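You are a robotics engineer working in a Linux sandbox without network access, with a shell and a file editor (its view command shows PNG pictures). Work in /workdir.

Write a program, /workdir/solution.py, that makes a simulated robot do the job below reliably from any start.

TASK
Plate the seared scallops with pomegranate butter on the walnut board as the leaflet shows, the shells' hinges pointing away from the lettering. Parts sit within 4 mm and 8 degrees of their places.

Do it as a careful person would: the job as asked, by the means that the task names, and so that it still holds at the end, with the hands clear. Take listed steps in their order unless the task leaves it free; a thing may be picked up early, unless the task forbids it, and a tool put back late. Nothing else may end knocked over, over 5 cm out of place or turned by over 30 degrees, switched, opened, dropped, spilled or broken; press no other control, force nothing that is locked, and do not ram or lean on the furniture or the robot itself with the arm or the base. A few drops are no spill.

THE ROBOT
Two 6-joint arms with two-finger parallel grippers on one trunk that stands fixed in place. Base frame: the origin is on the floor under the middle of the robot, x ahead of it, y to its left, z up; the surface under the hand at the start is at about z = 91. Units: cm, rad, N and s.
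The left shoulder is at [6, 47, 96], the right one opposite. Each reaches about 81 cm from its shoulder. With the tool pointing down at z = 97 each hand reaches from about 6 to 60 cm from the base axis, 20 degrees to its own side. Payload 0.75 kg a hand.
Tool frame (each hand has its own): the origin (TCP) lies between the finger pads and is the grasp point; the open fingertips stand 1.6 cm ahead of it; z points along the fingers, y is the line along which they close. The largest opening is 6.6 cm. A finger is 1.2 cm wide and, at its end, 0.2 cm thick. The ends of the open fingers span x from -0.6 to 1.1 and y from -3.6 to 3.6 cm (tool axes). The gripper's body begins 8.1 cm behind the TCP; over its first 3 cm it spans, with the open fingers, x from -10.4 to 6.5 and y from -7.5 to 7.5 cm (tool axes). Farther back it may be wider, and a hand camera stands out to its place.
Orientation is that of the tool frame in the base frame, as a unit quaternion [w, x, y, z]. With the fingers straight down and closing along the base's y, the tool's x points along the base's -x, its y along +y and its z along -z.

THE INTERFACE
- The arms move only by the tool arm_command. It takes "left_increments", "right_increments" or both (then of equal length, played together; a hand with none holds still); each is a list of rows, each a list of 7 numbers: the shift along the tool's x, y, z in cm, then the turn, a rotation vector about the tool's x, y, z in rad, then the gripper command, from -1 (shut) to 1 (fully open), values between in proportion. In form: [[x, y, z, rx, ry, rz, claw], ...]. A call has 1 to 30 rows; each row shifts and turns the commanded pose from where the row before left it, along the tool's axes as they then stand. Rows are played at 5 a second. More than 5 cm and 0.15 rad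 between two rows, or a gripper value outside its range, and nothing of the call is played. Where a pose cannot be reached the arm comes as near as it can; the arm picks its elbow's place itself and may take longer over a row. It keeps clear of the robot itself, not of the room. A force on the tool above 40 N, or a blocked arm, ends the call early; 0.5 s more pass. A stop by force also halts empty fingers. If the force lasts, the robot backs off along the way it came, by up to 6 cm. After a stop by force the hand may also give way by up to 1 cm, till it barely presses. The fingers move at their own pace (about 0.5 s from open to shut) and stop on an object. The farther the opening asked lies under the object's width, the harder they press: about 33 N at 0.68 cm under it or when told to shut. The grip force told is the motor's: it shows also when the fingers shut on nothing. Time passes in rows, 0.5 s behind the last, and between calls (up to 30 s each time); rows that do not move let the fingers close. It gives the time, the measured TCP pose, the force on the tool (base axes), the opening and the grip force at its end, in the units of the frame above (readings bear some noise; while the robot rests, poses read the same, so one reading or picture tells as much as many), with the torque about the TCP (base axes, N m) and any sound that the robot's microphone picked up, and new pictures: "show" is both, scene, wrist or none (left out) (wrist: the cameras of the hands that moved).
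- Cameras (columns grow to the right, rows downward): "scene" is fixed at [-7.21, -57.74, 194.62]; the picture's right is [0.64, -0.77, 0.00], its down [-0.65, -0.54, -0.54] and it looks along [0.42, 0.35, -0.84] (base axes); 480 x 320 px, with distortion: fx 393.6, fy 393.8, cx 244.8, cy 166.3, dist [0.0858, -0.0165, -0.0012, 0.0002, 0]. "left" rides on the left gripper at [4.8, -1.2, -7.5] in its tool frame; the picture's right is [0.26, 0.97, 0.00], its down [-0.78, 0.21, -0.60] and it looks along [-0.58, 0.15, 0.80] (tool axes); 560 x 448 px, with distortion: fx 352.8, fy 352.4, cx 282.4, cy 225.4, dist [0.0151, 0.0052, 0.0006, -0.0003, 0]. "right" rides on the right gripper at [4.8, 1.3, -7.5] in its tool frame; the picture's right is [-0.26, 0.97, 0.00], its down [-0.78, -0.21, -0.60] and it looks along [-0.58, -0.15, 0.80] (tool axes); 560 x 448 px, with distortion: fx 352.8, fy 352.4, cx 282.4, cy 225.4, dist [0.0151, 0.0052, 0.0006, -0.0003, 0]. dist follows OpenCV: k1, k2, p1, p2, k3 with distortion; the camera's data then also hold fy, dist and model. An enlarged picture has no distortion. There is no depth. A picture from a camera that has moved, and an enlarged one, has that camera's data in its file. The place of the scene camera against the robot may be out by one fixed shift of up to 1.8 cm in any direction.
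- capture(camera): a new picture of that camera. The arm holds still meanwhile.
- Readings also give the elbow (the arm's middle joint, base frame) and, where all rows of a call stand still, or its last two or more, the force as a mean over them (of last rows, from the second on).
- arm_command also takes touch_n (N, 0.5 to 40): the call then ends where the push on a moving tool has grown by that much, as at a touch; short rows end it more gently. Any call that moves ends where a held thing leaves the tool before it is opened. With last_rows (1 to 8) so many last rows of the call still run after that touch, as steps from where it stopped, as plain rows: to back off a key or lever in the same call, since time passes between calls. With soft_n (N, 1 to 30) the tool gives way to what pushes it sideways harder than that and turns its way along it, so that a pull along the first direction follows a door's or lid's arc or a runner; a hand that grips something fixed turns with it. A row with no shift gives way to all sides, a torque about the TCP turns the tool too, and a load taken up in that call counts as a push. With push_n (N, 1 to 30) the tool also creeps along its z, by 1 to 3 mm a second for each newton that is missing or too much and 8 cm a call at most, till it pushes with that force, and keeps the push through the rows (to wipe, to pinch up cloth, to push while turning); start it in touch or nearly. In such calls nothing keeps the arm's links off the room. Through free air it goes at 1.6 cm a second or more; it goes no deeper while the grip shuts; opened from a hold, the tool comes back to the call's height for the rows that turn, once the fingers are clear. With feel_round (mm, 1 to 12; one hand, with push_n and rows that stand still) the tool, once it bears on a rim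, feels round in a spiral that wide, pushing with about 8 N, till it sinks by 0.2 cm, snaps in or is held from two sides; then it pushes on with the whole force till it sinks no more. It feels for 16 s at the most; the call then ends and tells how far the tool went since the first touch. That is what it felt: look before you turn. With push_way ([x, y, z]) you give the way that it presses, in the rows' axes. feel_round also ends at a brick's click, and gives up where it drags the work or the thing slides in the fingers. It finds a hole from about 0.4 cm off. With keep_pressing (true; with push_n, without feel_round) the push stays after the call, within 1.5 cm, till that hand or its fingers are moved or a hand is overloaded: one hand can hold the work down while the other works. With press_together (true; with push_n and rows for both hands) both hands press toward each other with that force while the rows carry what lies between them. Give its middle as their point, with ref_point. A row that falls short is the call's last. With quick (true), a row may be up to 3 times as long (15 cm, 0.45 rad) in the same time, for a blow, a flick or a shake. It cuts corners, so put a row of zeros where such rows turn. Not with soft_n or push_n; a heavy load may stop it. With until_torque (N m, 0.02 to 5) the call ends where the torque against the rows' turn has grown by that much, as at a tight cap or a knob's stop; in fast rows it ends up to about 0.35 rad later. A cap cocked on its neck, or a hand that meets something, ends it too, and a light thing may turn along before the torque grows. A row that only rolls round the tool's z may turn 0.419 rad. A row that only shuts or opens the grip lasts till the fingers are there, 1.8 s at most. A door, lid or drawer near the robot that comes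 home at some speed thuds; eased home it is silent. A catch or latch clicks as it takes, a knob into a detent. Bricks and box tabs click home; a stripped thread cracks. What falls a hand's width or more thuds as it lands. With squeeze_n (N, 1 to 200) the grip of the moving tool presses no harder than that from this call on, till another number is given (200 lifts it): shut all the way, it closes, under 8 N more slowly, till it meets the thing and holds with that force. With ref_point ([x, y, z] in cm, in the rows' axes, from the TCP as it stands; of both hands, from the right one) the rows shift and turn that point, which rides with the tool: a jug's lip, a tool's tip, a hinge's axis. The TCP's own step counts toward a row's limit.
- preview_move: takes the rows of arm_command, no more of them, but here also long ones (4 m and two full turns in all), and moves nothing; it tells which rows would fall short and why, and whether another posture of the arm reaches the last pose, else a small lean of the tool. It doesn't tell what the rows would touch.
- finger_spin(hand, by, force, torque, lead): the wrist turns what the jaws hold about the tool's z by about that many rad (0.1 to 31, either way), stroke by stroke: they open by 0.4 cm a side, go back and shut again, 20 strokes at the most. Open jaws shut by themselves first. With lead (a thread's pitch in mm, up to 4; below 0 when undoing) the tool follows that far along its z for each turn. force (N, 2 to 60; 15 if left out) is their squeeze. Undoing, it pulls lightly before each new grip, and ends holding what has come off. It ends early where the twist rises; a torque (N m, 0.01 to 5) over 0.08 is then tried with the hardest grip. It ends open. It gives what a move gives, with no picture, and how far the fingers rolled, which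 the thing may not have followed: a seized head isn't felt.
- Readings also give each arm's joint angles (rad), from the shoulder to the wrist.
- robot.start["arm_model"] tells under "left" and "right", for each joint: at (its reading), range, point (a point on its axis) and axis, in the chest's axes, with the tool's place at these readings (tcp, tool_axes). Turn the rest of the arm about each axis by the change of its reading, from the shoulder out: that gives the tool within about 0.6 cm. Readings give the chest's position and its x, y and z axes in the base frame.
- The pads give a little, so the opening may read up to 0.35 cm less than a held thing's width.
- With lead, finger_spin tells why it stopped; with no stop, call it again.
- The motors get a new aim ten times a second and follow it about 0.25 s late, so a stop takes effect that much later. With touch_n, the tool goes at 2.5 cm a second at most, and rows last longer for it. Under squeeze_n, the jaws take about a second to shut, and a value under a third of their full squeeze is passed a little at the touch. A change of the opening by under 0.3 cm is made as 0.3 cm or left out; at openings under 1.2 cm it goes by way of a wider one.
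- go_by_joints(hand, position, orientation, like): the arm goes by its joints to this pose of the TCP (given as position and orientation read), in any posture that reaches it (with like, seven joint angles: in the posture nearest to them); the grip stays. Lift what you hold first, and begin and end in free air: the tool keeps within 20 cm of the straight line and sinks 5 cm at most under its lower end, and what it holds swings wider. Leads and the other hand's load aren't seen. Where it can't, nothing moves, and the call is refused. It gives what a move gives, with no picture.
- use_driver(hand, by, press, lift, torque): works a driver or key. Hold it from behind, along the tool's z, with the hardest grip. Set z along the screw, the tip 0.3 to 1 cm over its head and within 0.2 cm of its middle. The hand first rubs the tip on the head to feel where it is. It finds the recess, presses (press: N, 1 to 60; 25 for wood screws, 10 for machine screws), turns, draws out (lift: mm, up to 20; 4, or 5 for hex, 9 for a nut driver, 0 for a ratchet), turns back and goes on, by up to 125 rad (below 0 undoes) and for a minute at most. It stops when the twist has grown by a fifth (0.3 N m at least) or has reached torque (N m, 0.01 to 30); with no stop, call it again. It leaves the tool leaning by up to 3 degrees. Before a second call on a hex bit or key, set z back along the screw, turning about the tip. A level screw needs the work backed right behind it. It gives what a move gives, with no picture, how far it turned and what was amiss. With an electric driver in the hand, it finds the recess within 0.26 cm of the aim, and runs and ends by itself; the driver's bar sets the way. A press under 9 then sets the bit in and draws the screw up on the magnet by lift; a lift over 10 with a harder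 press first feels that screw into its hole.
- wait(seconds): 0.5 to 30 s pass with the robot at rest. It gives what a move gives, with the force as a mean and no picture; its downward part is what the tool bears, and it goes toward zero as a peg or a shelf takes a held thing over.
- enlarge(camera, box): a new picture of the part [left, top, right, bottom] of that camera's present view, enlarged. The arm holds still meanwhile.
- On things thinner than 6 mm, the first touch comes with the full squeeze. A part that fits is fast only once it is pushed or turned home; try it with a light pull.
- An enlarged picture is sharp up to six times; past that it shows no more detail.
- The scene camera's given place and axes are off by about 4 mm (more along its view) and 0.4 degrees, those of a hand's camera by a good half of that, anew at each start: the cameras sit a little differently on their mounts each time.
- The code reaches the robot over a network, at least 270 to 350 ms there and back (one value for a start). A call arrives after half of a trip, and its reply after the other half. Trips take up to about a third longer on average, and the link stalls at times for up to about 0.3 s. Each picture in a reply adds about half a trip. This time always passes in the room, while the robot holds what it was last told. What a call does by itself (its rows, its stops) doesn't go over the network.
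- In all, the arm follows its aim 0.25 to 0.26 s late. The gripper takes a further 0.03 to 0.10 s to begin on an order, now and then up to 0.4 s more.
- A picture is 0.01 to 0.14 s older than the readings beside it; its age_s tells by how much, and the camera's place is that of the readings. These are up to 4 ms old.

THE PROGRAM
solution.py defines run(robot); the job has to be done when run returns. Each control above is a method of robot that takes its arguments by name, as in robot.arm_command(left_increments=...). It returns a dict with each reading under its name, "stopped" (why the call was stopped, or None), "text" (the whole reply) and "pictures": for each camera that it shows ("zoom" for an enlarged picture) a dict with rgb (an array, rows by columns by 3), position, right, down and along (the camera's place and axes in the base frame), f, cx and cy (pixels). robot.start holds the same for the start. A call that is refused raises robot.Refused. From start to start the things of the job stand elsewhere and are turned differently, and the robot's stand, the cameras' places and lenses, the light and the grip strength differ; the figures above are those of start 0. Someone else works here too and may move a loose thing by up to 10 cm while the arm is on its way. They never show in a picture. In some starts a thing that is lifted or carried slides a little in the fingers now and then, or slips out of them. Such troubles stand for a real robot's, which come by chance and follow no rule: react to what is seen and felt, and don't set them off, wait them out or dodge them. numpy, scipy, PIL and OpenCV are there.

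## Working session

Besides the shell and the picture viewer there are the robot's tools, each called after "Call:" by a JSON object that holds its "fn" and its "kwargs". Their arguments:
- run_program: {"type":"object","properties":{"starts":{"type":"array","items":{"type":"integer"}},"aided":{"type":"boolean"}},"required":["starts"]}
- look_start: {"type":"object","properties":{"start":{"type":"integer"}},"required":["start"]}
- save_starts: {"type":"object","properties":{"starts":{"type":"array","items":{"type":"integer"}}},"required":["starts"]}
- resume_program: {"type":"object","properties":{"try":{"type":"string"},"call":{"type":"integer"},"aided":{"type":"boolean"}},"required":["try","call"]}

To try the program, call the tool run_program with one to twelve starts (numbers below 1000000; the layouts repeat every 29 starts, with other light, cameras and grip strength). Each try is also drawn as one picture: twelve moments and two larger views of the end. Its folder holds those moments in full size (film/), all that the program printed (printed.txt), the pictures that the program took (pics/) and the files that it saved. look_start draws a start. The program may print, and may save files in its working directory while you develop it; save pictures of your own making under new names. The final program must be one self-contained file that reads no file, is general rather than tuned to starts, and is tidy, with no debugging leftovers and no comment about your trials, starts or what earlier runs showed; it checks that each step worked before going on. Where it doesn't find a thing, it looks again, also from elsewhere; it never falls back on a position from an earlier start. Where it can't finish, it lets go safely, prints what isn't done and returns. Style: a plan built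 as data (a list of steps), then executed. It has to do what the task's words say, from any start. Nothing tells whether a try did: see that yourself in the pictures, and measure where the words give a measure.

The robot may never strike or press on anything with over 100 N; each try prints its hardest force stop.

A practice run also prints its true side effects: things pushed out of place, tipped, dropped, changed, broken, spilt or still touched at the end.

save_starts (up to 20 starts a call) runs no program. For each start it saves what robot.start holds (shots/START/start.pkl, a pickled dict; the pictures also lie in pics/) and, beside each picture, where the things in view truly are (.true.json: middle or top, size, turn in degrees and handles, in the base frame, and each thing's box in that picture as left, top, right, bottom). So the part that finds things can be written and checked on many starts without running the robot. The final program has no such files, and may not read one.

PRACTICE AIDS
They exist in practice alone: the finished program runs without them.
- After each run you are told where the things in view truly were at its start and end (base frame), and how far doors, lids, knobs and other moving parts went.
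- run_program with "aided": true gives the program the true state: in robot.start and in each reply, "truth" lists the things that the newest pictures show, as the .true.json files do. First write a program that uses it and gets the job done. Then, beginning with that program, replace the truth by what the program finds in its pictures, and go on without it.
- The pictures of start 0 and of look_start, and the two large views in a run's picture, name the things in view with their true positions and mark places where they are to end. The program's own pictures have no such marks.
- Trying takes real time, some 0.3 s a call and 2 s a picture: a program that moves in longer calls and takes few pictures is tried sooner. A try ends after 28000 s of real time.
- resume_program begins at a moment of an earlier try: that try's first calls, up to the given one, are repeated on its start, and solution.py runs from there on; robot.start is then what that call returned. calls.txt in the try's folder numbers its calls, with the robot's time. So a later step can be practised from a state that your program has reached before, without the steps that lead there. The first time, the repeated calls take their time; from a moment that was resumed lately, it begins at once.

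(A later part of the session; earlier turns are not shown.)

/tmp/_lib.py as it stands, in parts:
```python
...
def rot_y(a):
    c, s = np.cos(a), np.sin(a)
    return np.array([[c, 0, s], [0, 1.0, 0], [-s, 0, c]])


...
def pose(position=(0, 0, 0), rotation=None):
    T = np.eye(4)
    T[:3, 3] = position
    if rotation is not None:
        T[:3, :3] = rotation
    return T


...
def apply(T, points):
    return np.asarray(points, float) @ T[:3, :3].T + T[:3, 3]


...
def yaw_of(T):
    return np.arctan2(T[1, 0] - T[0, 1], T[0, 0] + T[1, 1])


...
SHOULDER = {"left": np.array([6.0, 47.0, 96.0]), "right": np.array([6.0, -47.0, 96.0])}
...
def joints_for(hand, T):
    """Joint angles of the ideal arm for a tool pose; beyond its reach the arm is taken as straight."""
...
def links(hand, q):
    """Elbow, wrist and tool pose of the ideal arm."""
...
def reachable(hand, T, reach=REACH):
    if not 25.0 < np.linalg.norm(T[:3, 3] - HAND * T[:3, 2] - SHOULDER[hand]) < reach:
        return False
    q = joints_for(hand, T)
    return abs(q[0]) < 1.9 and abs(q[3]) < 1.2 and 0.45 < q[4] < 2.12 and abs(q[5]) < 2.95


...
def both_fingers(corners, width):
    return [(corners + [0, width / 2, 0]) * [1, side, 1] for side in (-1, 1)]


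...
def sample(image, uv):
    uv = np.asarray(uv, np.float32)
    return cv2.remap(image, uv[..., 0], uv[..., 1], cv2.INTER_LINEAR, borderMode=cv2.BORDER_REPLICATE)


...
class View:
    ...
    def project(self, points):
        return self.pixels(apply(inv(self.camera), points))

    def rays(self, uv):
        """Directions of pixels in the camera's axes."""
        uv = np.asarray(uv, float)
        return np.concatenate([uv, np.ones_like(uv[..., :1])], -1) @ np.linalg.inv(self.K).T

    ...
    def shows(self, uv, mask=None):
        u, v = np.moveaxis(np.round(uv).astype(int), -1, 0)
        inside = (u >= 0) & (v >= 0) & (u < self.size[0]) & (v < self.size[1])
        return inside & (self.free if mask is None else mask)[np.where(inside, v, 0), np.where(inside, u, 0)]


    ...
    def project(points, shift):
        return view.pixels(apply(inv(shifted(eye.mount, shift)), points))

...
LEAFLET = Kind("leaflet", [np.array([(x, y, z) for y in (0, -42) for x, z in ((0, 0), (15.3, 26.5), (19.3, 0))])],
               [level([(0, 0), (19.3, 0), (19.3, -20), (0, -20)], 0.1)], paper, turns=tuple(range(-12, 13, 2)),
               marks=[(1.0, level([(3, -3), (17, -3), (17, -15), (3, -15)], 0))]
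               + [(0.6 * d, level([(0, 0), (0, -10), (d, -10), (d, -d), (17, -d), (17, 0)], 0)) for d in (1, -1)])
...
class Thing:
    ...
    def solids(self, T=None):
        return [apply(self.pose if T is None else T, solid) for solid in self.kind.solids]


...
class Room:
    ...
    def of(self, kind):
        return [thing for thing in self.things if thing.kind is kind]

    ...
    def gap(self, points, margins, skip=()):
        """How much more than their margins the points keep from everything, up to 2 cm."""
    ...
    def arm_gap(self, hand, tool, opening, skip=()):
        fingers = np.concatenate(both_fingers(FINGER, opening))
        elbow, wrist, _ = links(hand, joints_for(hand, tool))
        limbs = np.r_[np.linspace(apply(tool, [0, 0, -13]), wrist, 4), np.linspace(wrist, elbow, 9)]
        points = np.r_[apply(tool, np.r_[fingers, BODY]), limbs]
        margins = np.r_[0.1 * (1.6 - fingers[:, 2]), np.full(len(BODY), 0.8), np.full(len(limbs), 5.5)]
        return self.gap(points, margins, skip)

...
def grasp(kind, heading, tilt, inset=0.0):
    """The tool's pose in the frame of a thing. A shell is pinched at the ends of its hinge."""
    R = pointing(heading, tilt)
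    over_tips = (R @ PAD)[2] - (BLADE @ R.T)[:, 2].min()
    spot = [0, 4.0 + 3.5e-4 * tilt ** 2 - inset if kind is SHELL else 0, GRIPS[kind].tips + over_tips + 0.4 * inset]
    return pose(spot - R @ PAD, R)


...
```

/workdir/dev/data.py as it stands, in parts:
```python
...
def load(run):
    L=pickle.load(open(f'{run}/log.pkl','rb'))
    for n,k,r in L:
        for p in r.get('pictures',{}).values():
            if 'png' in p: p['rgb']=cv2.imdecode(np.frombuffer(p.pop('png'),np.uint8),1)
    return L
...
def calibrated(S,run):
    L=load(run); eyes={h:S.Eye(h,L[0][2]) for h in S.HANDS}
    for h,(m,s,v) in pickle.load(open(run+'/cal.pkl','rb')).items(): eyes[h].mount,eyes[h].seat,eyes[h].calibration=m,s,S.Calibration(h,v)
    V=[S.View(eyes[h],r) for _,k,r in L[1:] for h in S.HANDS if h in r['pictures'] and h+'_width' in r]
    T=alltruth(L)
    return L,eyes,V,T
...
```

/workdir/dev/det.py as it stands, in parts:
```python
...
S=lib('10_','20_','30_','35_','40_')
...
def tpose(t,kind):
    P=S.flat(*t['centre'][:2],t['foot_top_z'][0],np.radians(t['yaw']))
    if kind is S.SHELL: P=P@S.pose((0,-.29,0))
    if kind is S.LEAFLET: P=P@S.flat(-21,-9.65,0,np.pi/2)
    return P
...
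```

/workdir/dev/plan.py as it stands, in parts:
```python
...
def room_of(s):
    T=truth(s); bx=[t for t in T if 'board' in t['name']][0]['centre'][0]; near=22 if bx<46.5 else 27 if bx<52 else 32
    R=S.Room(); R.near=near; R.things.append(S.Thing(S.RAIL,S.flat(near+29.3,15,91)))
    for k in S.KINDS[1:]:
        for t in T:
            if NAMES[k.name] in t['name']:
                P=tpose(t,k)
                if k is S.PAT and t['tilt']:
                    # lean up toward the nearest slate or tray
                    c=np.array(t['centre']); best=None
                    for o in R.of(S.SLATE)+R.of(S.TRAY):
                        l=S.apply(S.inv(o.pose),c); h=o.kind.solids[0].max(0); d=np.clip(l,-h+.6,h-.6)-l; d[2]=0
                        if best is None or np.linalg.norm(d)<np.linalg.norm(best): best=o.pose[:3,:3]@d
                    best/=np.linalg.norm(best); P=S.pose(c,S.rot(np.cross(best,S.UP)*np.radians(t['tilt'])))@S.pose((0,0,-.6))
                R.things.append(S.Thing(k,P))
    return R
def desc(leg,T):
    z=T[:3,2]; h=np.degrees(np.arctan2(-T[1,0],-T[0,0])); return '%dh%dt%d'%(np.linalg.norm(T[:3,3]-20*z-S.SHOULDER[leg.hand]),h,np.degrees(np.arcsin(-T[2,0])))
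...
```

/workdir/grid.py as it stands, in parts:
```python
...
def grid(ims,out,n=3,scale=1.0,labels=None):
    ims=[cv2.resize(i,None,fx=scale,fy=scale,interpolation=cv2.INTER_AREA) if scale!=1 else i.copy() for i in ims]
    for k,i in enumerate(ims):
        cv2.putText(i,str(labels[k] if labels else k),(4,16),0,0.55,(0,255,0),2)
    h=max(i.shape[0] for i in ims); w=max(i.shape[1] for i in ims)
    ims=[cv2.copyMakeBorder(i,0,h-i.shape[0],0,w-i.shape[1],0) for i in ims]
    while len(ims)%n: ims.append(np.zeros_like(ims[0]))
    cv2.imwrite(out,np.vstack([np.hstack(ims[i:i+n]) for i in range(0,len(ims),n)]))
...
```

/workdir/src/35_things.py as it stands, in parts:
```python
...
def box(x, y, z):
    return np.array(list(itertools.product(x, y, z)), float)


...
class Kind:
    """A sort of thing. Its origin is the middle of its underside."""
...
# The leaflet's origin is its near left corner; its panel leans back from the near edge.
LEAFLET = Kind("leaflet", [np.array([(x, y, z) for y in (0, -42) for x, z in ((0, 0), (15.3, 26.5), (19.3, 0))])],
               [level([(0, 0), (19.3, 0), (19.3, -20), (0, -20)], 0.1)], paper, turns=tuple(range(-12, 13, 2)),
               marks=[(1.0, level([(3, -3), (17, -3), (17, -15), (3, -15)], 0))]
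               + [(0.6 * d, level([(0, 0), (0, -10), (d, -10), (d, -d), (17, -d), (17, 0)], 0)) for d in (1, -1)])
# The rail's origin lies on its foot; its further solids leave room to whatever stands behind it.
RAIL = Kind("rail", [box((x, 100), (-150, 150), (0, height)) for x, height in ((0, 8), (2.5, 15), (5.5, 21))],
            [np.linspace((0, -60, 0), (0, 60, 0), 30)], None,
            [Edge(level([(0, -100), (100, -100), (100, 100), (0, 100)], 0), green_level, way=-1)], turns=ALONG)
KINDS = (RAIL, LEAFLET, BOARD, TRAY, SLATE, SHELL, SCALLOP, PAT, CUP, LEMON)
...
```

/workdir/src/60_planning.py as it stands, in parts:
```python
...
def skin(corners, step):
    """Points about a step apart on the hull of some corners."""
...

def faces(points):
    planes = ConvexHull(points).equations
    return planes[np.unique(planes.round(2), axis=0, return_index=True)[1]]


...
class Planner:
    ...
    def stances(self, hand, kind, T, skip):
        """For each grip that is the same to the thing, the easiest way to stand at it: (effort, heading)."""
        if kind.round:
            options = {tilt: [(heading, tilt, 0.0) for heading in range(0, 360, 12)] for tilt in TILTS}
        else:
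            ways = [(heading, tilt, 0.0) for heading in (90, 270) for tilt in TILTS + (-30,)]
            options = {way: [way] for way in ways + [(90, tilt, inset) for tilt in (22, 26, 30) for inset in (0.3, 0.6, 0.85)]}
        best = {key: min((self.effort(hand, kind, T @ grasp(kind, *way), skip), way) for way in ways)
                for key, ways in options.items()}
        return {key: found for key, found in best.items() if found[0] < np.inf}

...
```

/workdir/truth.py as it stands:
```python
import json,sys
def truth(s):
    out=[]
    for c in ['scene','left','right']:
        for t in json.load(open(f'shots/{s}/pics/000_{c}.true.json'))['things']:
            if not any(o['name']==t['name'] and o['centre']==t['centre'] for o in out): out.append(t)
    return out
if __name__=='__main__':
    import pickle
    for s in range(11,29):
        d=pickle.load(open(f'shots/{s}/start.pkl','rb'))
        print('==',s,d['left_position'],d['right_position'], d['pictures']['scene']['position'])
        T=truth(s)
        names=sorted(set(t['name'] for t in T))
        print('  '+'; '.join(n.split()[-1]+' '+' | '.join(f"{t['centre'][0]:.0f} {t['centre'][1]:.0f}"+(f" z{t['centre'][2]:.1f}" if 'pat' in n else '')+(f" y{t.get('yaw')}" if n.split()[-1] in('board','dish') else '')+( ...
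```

```bash
cd /workdir && cat > /tmp/a.py <<'E'
import sys; sys.path.insert(0,'/workdir/dev')
from det import *
ims=[]
for run in ('runs/009_start1','runs/009_start12','runs/009_start21','runs/009_start23','runs/006_start0'):
    L,eyes,V,T=calibrated(S,run)
    P=tpose([t for t in T if 'leaflet' in t['name']][0],S.LEAFLET); c=S.apply(P,[14,0,5]); sc=[]
    for v in V:
        uv=v.project(c)
        if v.shows(uv) and v.camera[1,3]>c[1]+5: sc.append((np.linalg.norm(uv-[280,200]),v))
    for _,v in sorted(sc,key=lambda a:a[0])[:2]:
        im=v.rgb[...,::-1].copy(); X=S.apply(P,S.LEAFLET.solids[0][:3])
        for a,b in((0,1),(1,2),(2,0)):
            for p in v.project(np.linspace(X[a],X[b],25)): cv2.circle(im,tuple(p.round().astype(int)),1,(0,255,0),-1)
        ims.append(im)
print(len(ims)); grid(ims[:9],'view/a.png',3,0.85)
E
python3 /tmp/a.py
```

```text
10
```

View /workdir/view/a.png

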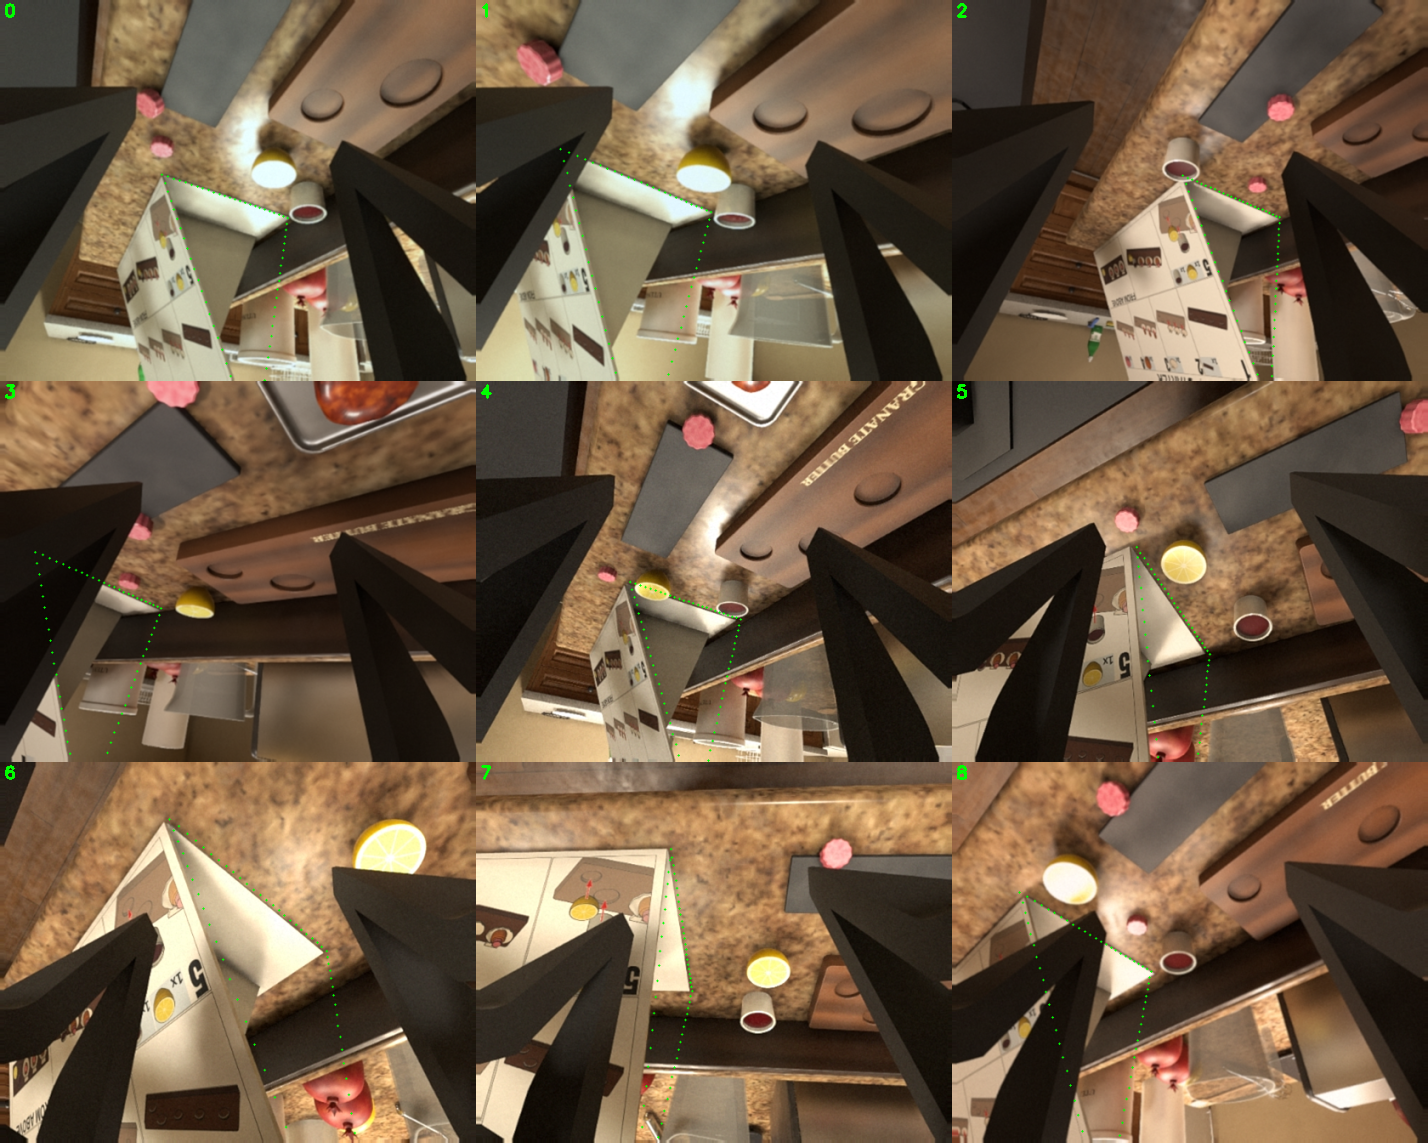

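```bash
cd /workdir && python3 - <<'E'
s=open('src/35_things.py').read()
s=s.replace('''LEAFLET = Kind("leaflet", [np.array([(x, y, z) for y in (0, -42) for x, z in ((0, 0), (15.3, 26.5), (19.3, 0))])],
''','''LEAFLET = Kind("leaflet", [box((0, 0.7), (0, -42), (0, 30.6)) @ rot_y(np.radians(30)).T, box((0, 19.3), (0, -42), (0, 0.2))],
''')
open('src/35_things.py','w').write(s)
E
cat > /tmp/a.py <<'E'
import sys; sys.path.insert(0,'/workdir/dev')
from plan import *
for s in (0,11,24,7,23,1):
    R=room_of(s); t=R.of(S.SHELL)[0]; print(s,t.pose[:3,3],np.degrees(S.yaw_of(t.pose)),'gap',R.of(S.RAIL)[0].pose[0,3]-np.concatenate(t.solids())[:,0].max())
    for tilt,ins in ((22,.6),(30,.6),(30,.85),(38,.85),(38,1.1)):
        T=t.pose@S.grasp(S.SHELL,90,tilt,ins); o=[]
        for op in (4.92,4.3):
            f=np.concatenate(S.both_fingers(S.FINGER,op)); m=.1*(1.6-f[:,2]); tip=f[:,2]>0
            o+=[R.gap(S.apply(T,f[tip]),m[tip],(t,)),R.gap(S.apply(T,f[~tip]),m[~tip],(t,))]
        print('  ',tilt,ins,np.array(o),'body %.2f'%R.gap(S.apply(T,S.BODY),np.full(len(S.BODY),.8),(t,)),'all %.2f'%R.arm_gap('left',T,4.92,(t,)),S.reachable('left',T,58.6))
E
python3 /tmp/a.py; python3 dev/plan.py 3 7 11 | grep -o "bu:[^ ]* [^ ]*"
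```

```text
0 [51.61 35.85 91.  ] -80.0 gap 0.20671992020153596
   22 0.6 [-0.35 -0.92 -0.29 -0.87] body -2.10 all -2.10 True
   30 0.6 [-0.45 -0.4  -0.4  -0.34] body -1.38 all -1.38 True
   30 0.85 [-0.21 -0.15 -0.15 -0.1 ] body -1.28 all -1.28 True
   38 0.85 [-0.43 -0.11 -0.38 -0.05] body 0.00 all -0.43 True
   38 1.1 [-0.18  0.14 -0.13  0.19] body 0.10 all -0.18 True
11 [46.32 26.93 91.  ] -76.0 gap 0.43676306991994807
   22 0.6 [-0.2  -0.9  -0.12 -0.83] body -2.01 all -2.01 True
   30 0.6 [-0.28 -0.29 -0.21 -0.21] body -1.38 all -1.38 True
   30 0.85 [-0.04 -0.04  0.04  0.03] body -1.28 all -1.28 True
   38 0.85 [-0.26  0.01 -0.18  0.08] body 0.00 all -0.26 True
   38 1.1 [-0.02  0.25  0.06  0.33] body 0.10 all -0.02 True
24 [55.47 45.53 91.  ] -54.0 gap 1.327282642842448
   22 0.6 [ 0.27 -1.01  0.45 -0.9 ] body -2.01 all -2.01 True
   30 0.6 [ 0.21 -0.62  0.39 -0.49] body -0.95 all -0.95 True
   30 0.85 [ 0.41 -0.44  0.6  -0.29] body -0.75 all -0.75 True
   38 0.85 [0.32 0.06 0.5  0.25] body 0.00 all 0.00 True
   38 1.1 [0.52 0.27 0.7  0.45] body 0.10 all 0.10 True
7 [45.52 35.93 91.  ] -77.0 gap 1.2523166843144367
   22 0.6 [ 0.64 -0.11  0.71 -0.04] body -2.01 all -2.01 True
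   30 0.6 [0.55 0.56 0.62 0.63] body -0.73 all -0.73 True
   30 0.85 [0.79 0.81 0.86 0.88] body -0.54 all -0.54 True
   38 0.85 [0.57 0.85 0.64 0.92] body 0.00 all 0.00 True
   38 1.1 [0.82 1.1  0.89 1.17] body 0.16 all 0.16 True
23 [48.82 50.02 91.  ] -75.0 gap 2.922508078793271
   22 0.6 [2.   1.33 2.   1.41] body -1.46 all -1.46 True
   30 0.6 [2. 2. 2. 2.] body -0.35 all -0.35 True
   30 0.85 [2. 2. 2. 2.] body -0.11 all -0.11 True
   38 0.85 [2. 2. 2. 2.] body 1.29 all 1.29 False
   38 1.1 [2. 2. 2. 2.] body 1.39 all 1.39 False
1 [44.39 38.87 91.  ] -157.0 gap 3.2988335763551575
   22 0.6 [ 1.87 -0.23  2.    0.05] body 0.10 all -0.23 True
   30 0.6 [1.87 0.05 2.   0.33] body 0.10 all 0.05 True
   30 0.85 [1.97 0.15 2.   0.43] body 0.20 all 0.15 True
   38 0.85 [1.96 0.4  2.   0.69] body -0.01 all -0.01 True
   38 1.1 [2.   0.5  2.   0.79] body 0.09 all 0.09 True
bu:l[54h-56t38>40h-30t38 4.2]
bu:l[53h-55t29>48h-42t29 1.6]
bu:FAIL no
bu:l[48h-72t12>45h-28t12 2.6]
bu:l[56h-41t22>46h-41t22 1.7]
bu:FAIL no
bu:r[46h115t-14>53h0t-14 1.8]l[51h-36t12>49h-42t12
bu:l[54h-83t12>55h-41t12 1.0]
bu:r[38h53t22>55h54t22 2.9]
```

```bash
cd /workdir && cat > /tmp/a.py <<'E'
import sys; sys.path.insert(0,'/workdir/dev')
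from det import *
L,eyes,V,T=calibrated(S,'runs/006_start0')
# sparse triangulation of whatever stands behind the rail
sift=cv2.SIFT_create(3000,contrastThreshold=.02); F=[]
for v in V:
    uv=np.stack(np.meshgrid(np.arange(560),np.arange(448)),-1); d=v.rays(uv)@v.camera[:3,:3].T
    t=(57.5-v.camera[0,3])/np.maximum(d[...,0],1e-3); z=v.camera[2,3]+t*d[...,2]; m=v.free&(z>99)&(d[...,0]>.05)&(t<60)
    k,c=sift.detectAndCompute(cv2.cvtColor(v.rgb,7),m.astype(np.uint8))
    if len(k)>5: p=np.array([a.pt for a in k]); d=v.rays(p)@v.camera[:3,:3].T; F.append((v,d/np.linalg.norm(d,axis=1)[:,None],c,S.sample(v.rgb,p[None])[0]))
P=[]
for i,(a,da,ca,col) in enumerate(F):
    for b,db,cb,_ in F[:i]:
        A,B=a.camera[:3,3],b.camera[:3,3]
        if not 3<np.linalg.norm(A-B)<25: continue
        for m in cv2.BFMatcher().knnMatch(ca,cb,2):
            if m[0].distance<.7*m[1].distance:
                u,w=da[m[0].queryIdx],db[m[0].trainIdx]; s,*_=np.linalg.lstsq(np.c_[u,-w],B-A,rcond=None)
                if s.min()>5 and np.linalg.norm(A+s[0]*u-B-s[1]*w)<.1 and np.linalg.norm(np.cross(u,w))>.12: P.append([*(A+s[0]*u),*col[m[0].queryIdx]])
P=np.array(P); print(len(P)); im=np.full((900,1300,3),255,np.uint8)
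for x,y,z,r,g,b in P:
    if z>97.5 and x<90:
        cv2.circle(im,(int((80-y)*10),int(400-(x-50)*10)),2,(0,0,255) if z>105 else (255,0,0),-1)
        if x<72: cv2.circle(im,(int((80-y)*10),int(880-(z-91)*12)),2,(0,0,255) if x<62 else (0,150,0),-1)
for y in range(-50,81,10): cv2.putText(im,str(y),(int((80-y)*10),420),0,.5,(0,0,0)); cv2.line(im,(int((80-y)*10),0),(int((80-y)*10),900),(220,220,220))
for x in (56.3,61.3,66.3): cv2.line(im,(0,int(400-(x-50)*10)),(1300,int(400-(x-50)*10)),(150,150,150))
for z in (99,105,110,115): cv2.line(im,(0,int(880-(z-91)*12)),(1300,int(880-(z-91)*12)),(150,150,150)); cv2.putText(im,str(z),(0,int(880-(z-91)*12)),0,.5,(0,0,0))
cv2.imwrite('view/a.png',im)
E
python3 /tmp/a.py
```

```text
4343
```

View /workdir/view/a.png

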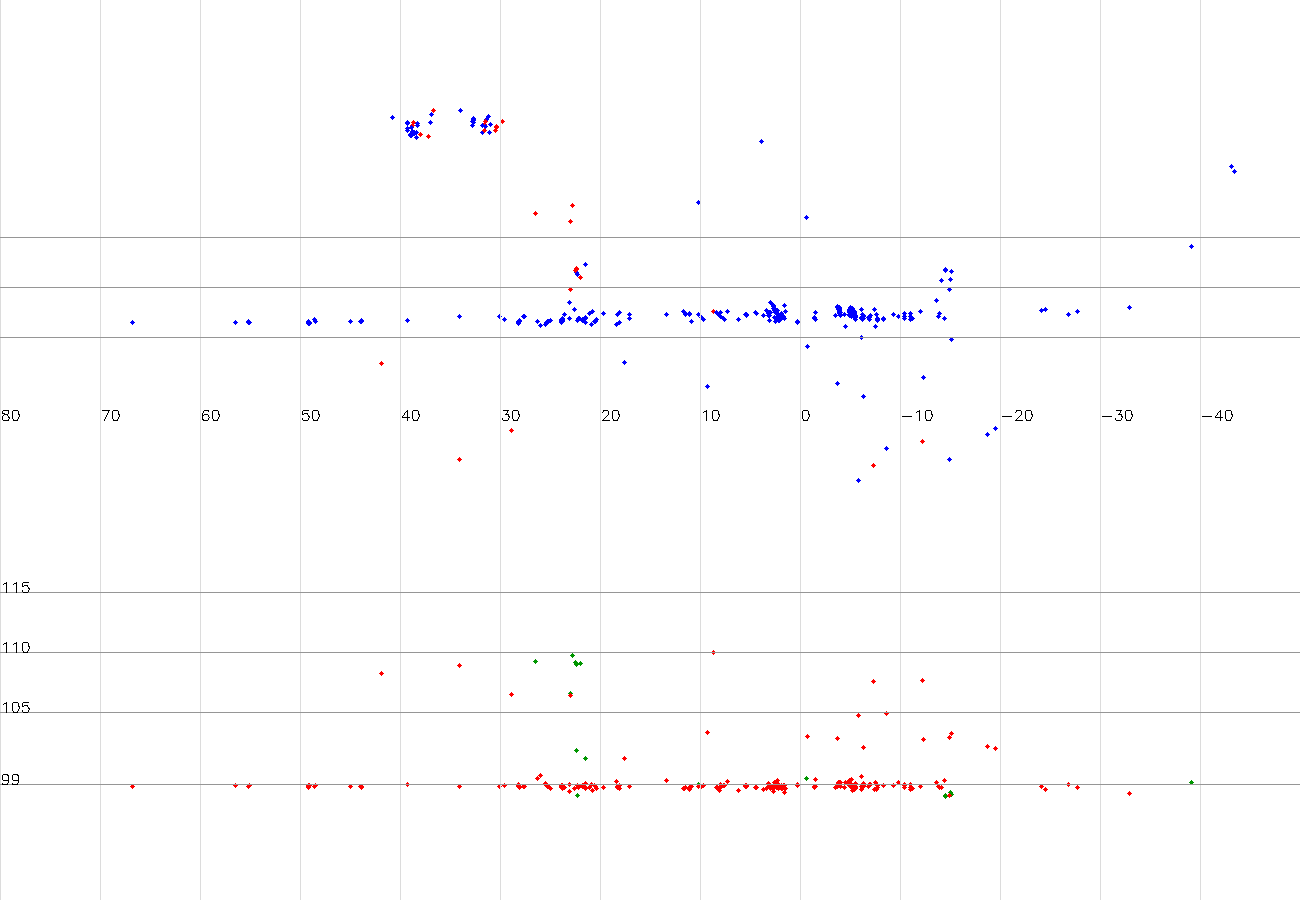

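```bash
cd /workdir && python3 - <<'E'
s=open('src/35_things.py').read()
a=s.index("# The rail's origin"); b=s.index("            [np.linspace((0, -60")
s=s[:a]+'''# The rail's origin lies on its foot, abreast of the leaflet's left edge. Its further solids leave room to
# what stands behind it: the jug, the bread box and the back row.
RAIL = Kind("rail", [box((x, 100), (-150, y), (0, height))
                     for x, y, height in ((0, 150, 8), (2.5, 12, 15), (5.8, 55, 19.5), (15, 150, 30))],
'''+s[b:]
s=s.replace("np.linspace((0, -60, 0), (0, 60, 0), 30)","np.linspace((0, -10, 0), (0, 110, 0), 30)").replace("[(0, -100), (100, -100), (100, 100), (0, 100)]","[(0, -10), (100, -10), (100, 130), (0, 130)]")
open('src/35_things.py','w').write(s)
s=open('src/60_planning.py').read()
a=s.index("BODY = "); b=s.index("def faces")
s=s[:a]+'''BODY = np.concatenate([skin(corners, 1.5) for corners in (
    box((-3, 3), (-7.5, 7.5), (-11, -8.1)), box((-10.4, -3), (-4, 4), (-14, -8.1)),
    np.array([(x, y, z) for y in (-2.4, 2.4) for x, z in ((5.7, -6.8), (6.5, -8.1), (5, -10.5), (3, -8.1), (3, -10.5))]))])


'''+s[b:]
s=s.replace("for tilt in (22, 26, 30) for inset in (0.3, 0.6, 0.85)","for tilt in (26, 30, 35) for inset in (0.3, 0.6, 0.9)")
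open('src/60_planning.py','w').write(s)
s=open('dev/plan.py').read()
s=s.replace("    return R\n","    R.things[0].pose[1,3]=R.of(S.LEAFLET)[0].pose[1,3]\n    return R\n")
open('dev/plan.py','w').write(s)
E
(python3 dev/plan.py 0 11 24 23 1 2 4 8 9 10 12 14 > /tmp/p1.txt & python3 dev/plan.py 3 7 5 21 15 16 17 20 26 27 > /tmp/p2.txt; wait); cat /tmp/p1.txt /tmp/p2.txt | python3 -c "
import sys,re
for l in sys.stdin:
    p=re.split(r' (?=[a-z][a-z]:)',l.strip()); print(p[0],[x for x in p[1:] if 'FAIL' in x or max(map(float,re.findall(r' ([\d.]+)\]',x)))>4.5], 'relays',sum(x.count('[')>1 for x in p))"
```

```text
0 t34 ['sh:l[43h10t29>48h3t29 14.7]', 'sh:l[45h8t0>39h-70t0 0.2]l[45h110t45>58h3t45 5.0]'] relays 1
11 t27 ['sh:l[43h13t29>47h0t29 12.9]'] relays 1
24 t32 ['sh:l[45h36t35>47h-2t35 14.4]'] relays 2
23 t6 [] relays 0
1 t20 ['sh:l[39h-67t29>41h-1t29 10.1]'] relays 0
2 t32 ['je:r[57h-54t45>56h45t45 7.3]'] relays 2
4 t6 ['sh:FAIL no hand can take the shell'] relays 0
8 t7 [] relays 0
9 t21 [] relays 1
10 t6 ['sh:FAIL no hand can take the shell'] relays 0
12 t13 ['sh:l[40h17t35>58h-4t35 4.6]'] relays 1
14 t13 ['sh:FAIL no hand can take the shell', 'je:r[56h-37t45>56h40t45 6.7]'] relays 0
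3 t6 ['bu:FAIL no hand can take the butter pat'] relays 0
7 t8 ['sh:l[38h12t29>42h1t29 5.5]', 'bu:FAIL no hand can take the butter pat'] relays 0
5 t37 ['sh:l[43h28t35>46h2t35 6.1]'] relays 2
21 t21 ['sh:l[39h-48t12>33h-70t12 0.5]l[43h110t45>57h-4t45 4.8]'] relays 1
15 t14 ['sh:FAIL no hand can take the shell'] relays 1
16 t21 ['sh:l[38h4t26>41h-1t26 6.8]', 'sh:l[38h4t26>50h-1t26 5.1]'] relays 0
17 t5 [] relays 0
20 t14 ['sh:l[44h155t26>41h-1t26 6.0]', 'bu:l[57h-86t45>33h-42t45 12.5]'] relays 0
26 t13 ['je:r[51h-41t45>49h53t45 7.0]'] relays 0
27 t20 ['sh:l[36h39t35>49h2t35 16.3]'] relays 0
```

```bash
cd /workdir && cat > /tmp/a.py <<'E'
import sys; sys.path.insert(0,'/workdir/dev')
from plan import *
for s in (4,10,14,15,27):
    R=room_of(s); t=R.of(S.SHELL)[0 if s!=27 else 2]; print(s,t.pose[:3,3],np.degrees(S.yaw_of(t.pose)),'gap',R.of(S.RAIL)[0].pose[0,3]-np.concatenate(t.solids())[:,0].max())
    for h,tilt,ins in ((90,0,0),(270,0,0),(90,12,0),(90,22,.3),(90,30,.6),(270,-30,0)):
        T=t.pose@S.grasp(S.SHELL,h,tilt,ins); o=[]
        for op in (4.92,4.3):
            f=np.concatenate(S.both_fingers(S.FINGER,op)); m=.1*(1.6-f[:,2]); tip=f[:,2]>0
            o+=[R.gap(S.apply(T,f[tip]),m[tip],(t,)),R.gap(S.apply(T,f[~tip]),m[~tip],(t,))]
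        print('  ',h,tilt,ins,np.array(o),'body %.2f'%R.gap(S.apply(T,S.BODY),np.full(len(S.BODY),.8),(t,)),'all %.2f'%R.arm_gap('left',T,4.92,(t,)),S.reachable('left',T,58.6),S.joints_for('left',T))
for s in (3,7):
    R=room_of(s); t=R.of(S.PAT)[2]; print(s,t.pose[:3,3],R.of(S.LEAFLET)[0].pose[:3,3]); res=[]
    for h in range(0,360,6):
        for tilt in range(-30,61,5):
            T=t.pose@S.grasp(S.PAT,h,tilt); q=S.joints_for('right',T)
            if np.linalg.norm(S.links('right',q)[1]-S.SHOULDER['right'])<58.6: res.append((round(R.arm_gap('right',T,3.55,(t,)),2),h,tilt,S.reachable('right',T),q))
    for r in sorted(res,key=lambda r:-r[0])[:6]: print('  ',r)
E
python3 /tmp/a.py; python3 - <<'E'
import pickle
d=pickle.load(open('/workdir/shots/3/start.pkl','rb')); print(d['arm_model']['left'])
E
```

```text
4 [50.31 47.42 91.  ] -94.0 gap 1.6498262413148126
   90 0 0 [ 0.35 -1.69  0.37 -1.67] body 1.80 all -1.69 True [0.   0.48 1.29 0.   1.37 0.07]
   270 0 0 [ 0.41 -1.61  0.43 -1.61] body 0.50 all -1.61 False [ 0.    0.46  1.33  0.    1.36 -3.07]
   90 12 0 [ 0.51 -0.75  0.54 -0.73] body 1.93 all -0.75 True [ 0.01  0.34  1.53 -0.02  1.07  0.09]
   90 22 0.3 [0.9  0.49 0.92 0.52] body 2.00 all 0.49 True [ 0.02  0.23  1.72 -0.04  0.81  0.11]
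   90 30 0.6 [1.08 1.21 1.1  1.23] body 2.00 all 1.08 True [ 0.02  0.16  1.86 -0.08  0.6   0.15]
   270 -30 0 [0.38 0.71 0.4  0.73] body 1.31 all 0.38 False [ 0.02  0.17  1.86 -0.08  0.58 -2.99]
10 [50.95 57.09 91.  ] -170.0 gap 1.703831962749625
   90 0 0 [ 0.79 -1.61  1.1  -1.44] body 1.80 all -1.61 True [0.13 0.39 1.43 0.   1.32 1.52]
   270 0 0 [ 0.73 -1.61  1.03 -1.4 ] body 0.50 all -1.61 True [ 0.14  0.39  1.43  0.    1.32 -1.6 ]
   90 12 0 [ 0.82 -1.35  1.12 -1.1 ] body 1.14 all -1.35 True [ 0.22  0.4   1.44 -0.22  1.32  1.67]
   90 22 0.3 [ 0.88 -1.15  1.19 -0.84] body 0.40 all -1.15 True [ 0.3   0.41  1.44 -0.39  1.36  1.79]
   90 30 0.6 [ 0.94 -0.99  1.24 -0.68] body -0.34 all -0.99 True [ 0.36  0.44  1.43 -0.52  1.4   1.88]
   270 -30 0 [ 0.77 -1.11  1.07 -0.92] body -0.94 all -1.11 True [ 0.36  0.45  1.45 -0.52  1.38 -1.25]
14 [51.52 41.91 91.  ] -72.0 gap 0.18757628142264338
   90 0 0 [-1.28 -2.98 -1.19 -2.98] body 0.17 all -2.98 True [-0.08  0.52  1.22  0.    1.4  -0.39]
   270 0 0 [-1.38 -2.7  -1.28 -2.63] body 0.50 all -2.70 True [-0.08  0.5   1.25  0.    1.38  2.75]
   90 12 0 [-1.13 -2.35 -1.03 -2.25] body 1.39 all -2.35 True [-0.11  0.39  1.45  0.1   1.11 -0.46]
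   90 22 0.3 [-0.81 -1.45 -0.72 -1.35] body 1.63 all -1.45 True [-0.15  0.29  1.63  0.22  0.88 -0.57]
   90 30 0.6 [-0.61 -0.74 -0.51 -0.65] body 1.46 all -0.74 True [-0.18  0.23  1.77  0.37  0.71 -0.72]
   270 -30 0 [-1.25 -1.06 -1.16 -1.02] body 1.28 all -1.25 True [-0.18  0.24  1.77  0.38  0.7   2.41]
15 [52.59 38.82 91.  ] 18.0 gap 0.06538726977706943
   90 0 0 [ 1.01 -1.57  1.31 -1.27] body 0.50 all -1.57 True [-0.09  0.37  1.47  0.    1.3  -1.97]
   270 0 0 [ 1.1  -1.52  1.4  -1.34] body 1.80 all -1.52 True [-0.1   0.38  1.45  0.    1.31  1.15]
   90 12 0 [ 0.98 -1.89  1.27 -1.63] body -0.60 all -1.89 True [-0.17  0.44  1.37  0.19  1.43 -2.09]
   90 22 0.3 [ 0.89 -2.19  1.18 -2.07] body -0.98 all -2.19 True [-0.24  0.51  1.28  0.32  1.56 -2.16]
   90 30 0.6 [ 0.82 -2.6   1.12 -2.3 ] body -1.64 all -2.60 True [-0.29  0.58  1.21  0.43  1.67 -2.2 ]
   270 -30 0 [ 1.09 -2.52  1.38 -2.52] body -4.18 all -4.18 True [-0.29  0.58  1.22  0.43  1.65  0.94]
27 [45.47 58.62 91.  ] -51.0 gap 1.375280444121401
   90 0 0 [-0.39 -2.46 -0.2  -2.32] body 1.80 all -2.46 True [ 0.32  0.36  1.48  0.    1.3  -0.36]
   270 0 0 [-0.55 -2.38 -0.35 -2.25] body 0.50 all -2.38 True [0.32 0.34 1.51 0.   1.29 2.78]
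   90 12 0 [-0.27 -1.91 -0.08 -1.74] body 1.14 all -1.91 True [ 0.29  0.24  1.68  0.09  1.03 -0.43]
   90 22 0.3 [ 0.01 -1.13  0.21 -1.13] body 0.85 all -1.13 True [ 0.25  0.15  1.84  0.22  0.82 -0.55]
   90 30 0.6 [ 0.21 -0.67  0.41 -0.54] body 1.30 all -0.67 True [ 0.21  0.09  1.96  0.38  0.65 -0.72]
   270 -30 0 [-0.36 -1.02 -0.16 -0.96] body 0.86 all -1.02 True [0.22 0.1  1.97 0.39 0.64 2.41]
3 [ 51.8 -25.9  91. ] [ 35.75 -29.    91.  ]
   (np.float64(0.45), 36, -30, np.True_, array([ 0.65,  0.53,  1.33, -0.54,  1.31, -1.43]))
   (np.float64(-0.11), 210, 35, np.True_, array([ 0.67,  0.58,  1.27, -0.62,  1.4 ,  1.82]))
   (np.float64(-0.11), 216, 35, np.True_, array([ 0.67,  0.54,  1.34, -0.63,  1.32,  1.76]))
   (np.float64(-0.11), 222, 35, np.True_, array([ 0.67,  0.5 ,  1.41, -0.65,  1.24,  1.69]))
   (np.float64(-0.19), 30, -30, np.True_, array([ 0.65,  0.57,  1.27, -0.53,  1.38, -1.36]))
   (np.float64(-0.21), 216, 30, np.True_, array([ 0.64,  0.53,  1.33, -0.54,  1.31,  1.69]))
7 [ 48.  -19.6  91. ] [ 27.02 -23.63  91.  ]
   (np.float64(-0.03), 330, 45, np.True_, array([ 0.84,  0.35,  1.75, -0.95,  0.89,  1.67]))
   (np.float64(-0.11), 324, 35, np.True_, array([ 0.8 ,  0.38,  1.6 , -0.67,  1.  ,  1.49]))
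   (np.float64(-0.15), 336, 45, np.True_, array([ 0.82,  0.31,  1.81, -0.97,  0.79,  1.61]))
   (np.float64(-0.17), 144, -30, np.True_, array([ 0.77,  0.39,  1.57, -0.56,  1.02, -1.74]))
   (np.float64(-0.25), 330, 50, np.True_, array([ 0.87,  0.35,  1.79, -1.09,  0.9 ,  1.81]))
   (np.float64(-0.25), 336, 50, np.True_, array([ 0.85,  0.31,  1.85, -1.13,  0.8 ,  1.78]))
{'at': [1.0732, 0.52482, 0.00017, 0.58608, 0.0007, 2.04779, 1.06884], 'range': [[-3.05433, 3.05433], [-1.81514, 1.22173], [0.0, 0.0], [0.03491, 3.10669], [-3.05433, 3.05433], [-1.8326, 2.19911], [-3.05433, 3.05433]], 'point': [[6.0, 47.0, -4.81], [6.0, 47.0, 0.0], [6.0, 47.0, 0.0], [15.64, 29.26, 22.98], [24.19, 13.51, 31.85], [28.47, 5.64, 36.29], [28.38, 5.79, 25.82]], 'axis': [[0.0, 0.0, -1.0], [0.8787, 0.4773, 0.0], [0.0, 0.0, 0.0], [0.8787, 0.4773, 0.0], [-0.4277, 0.7874, -0.4439], [0.8789, 0.4771, -0.0006], [0.0086, -0.0147, 0.9999]], 'slides': [False, False, False, False, False, False, False], 'tcp': [28.3, 5.93, 16.32], 'tool_axes': [[-1.0, 0.0037, 0.0079], [0.0039, 0.9999, 0.0147], [-0.0078, 0.0147, -0.9999]]}
```

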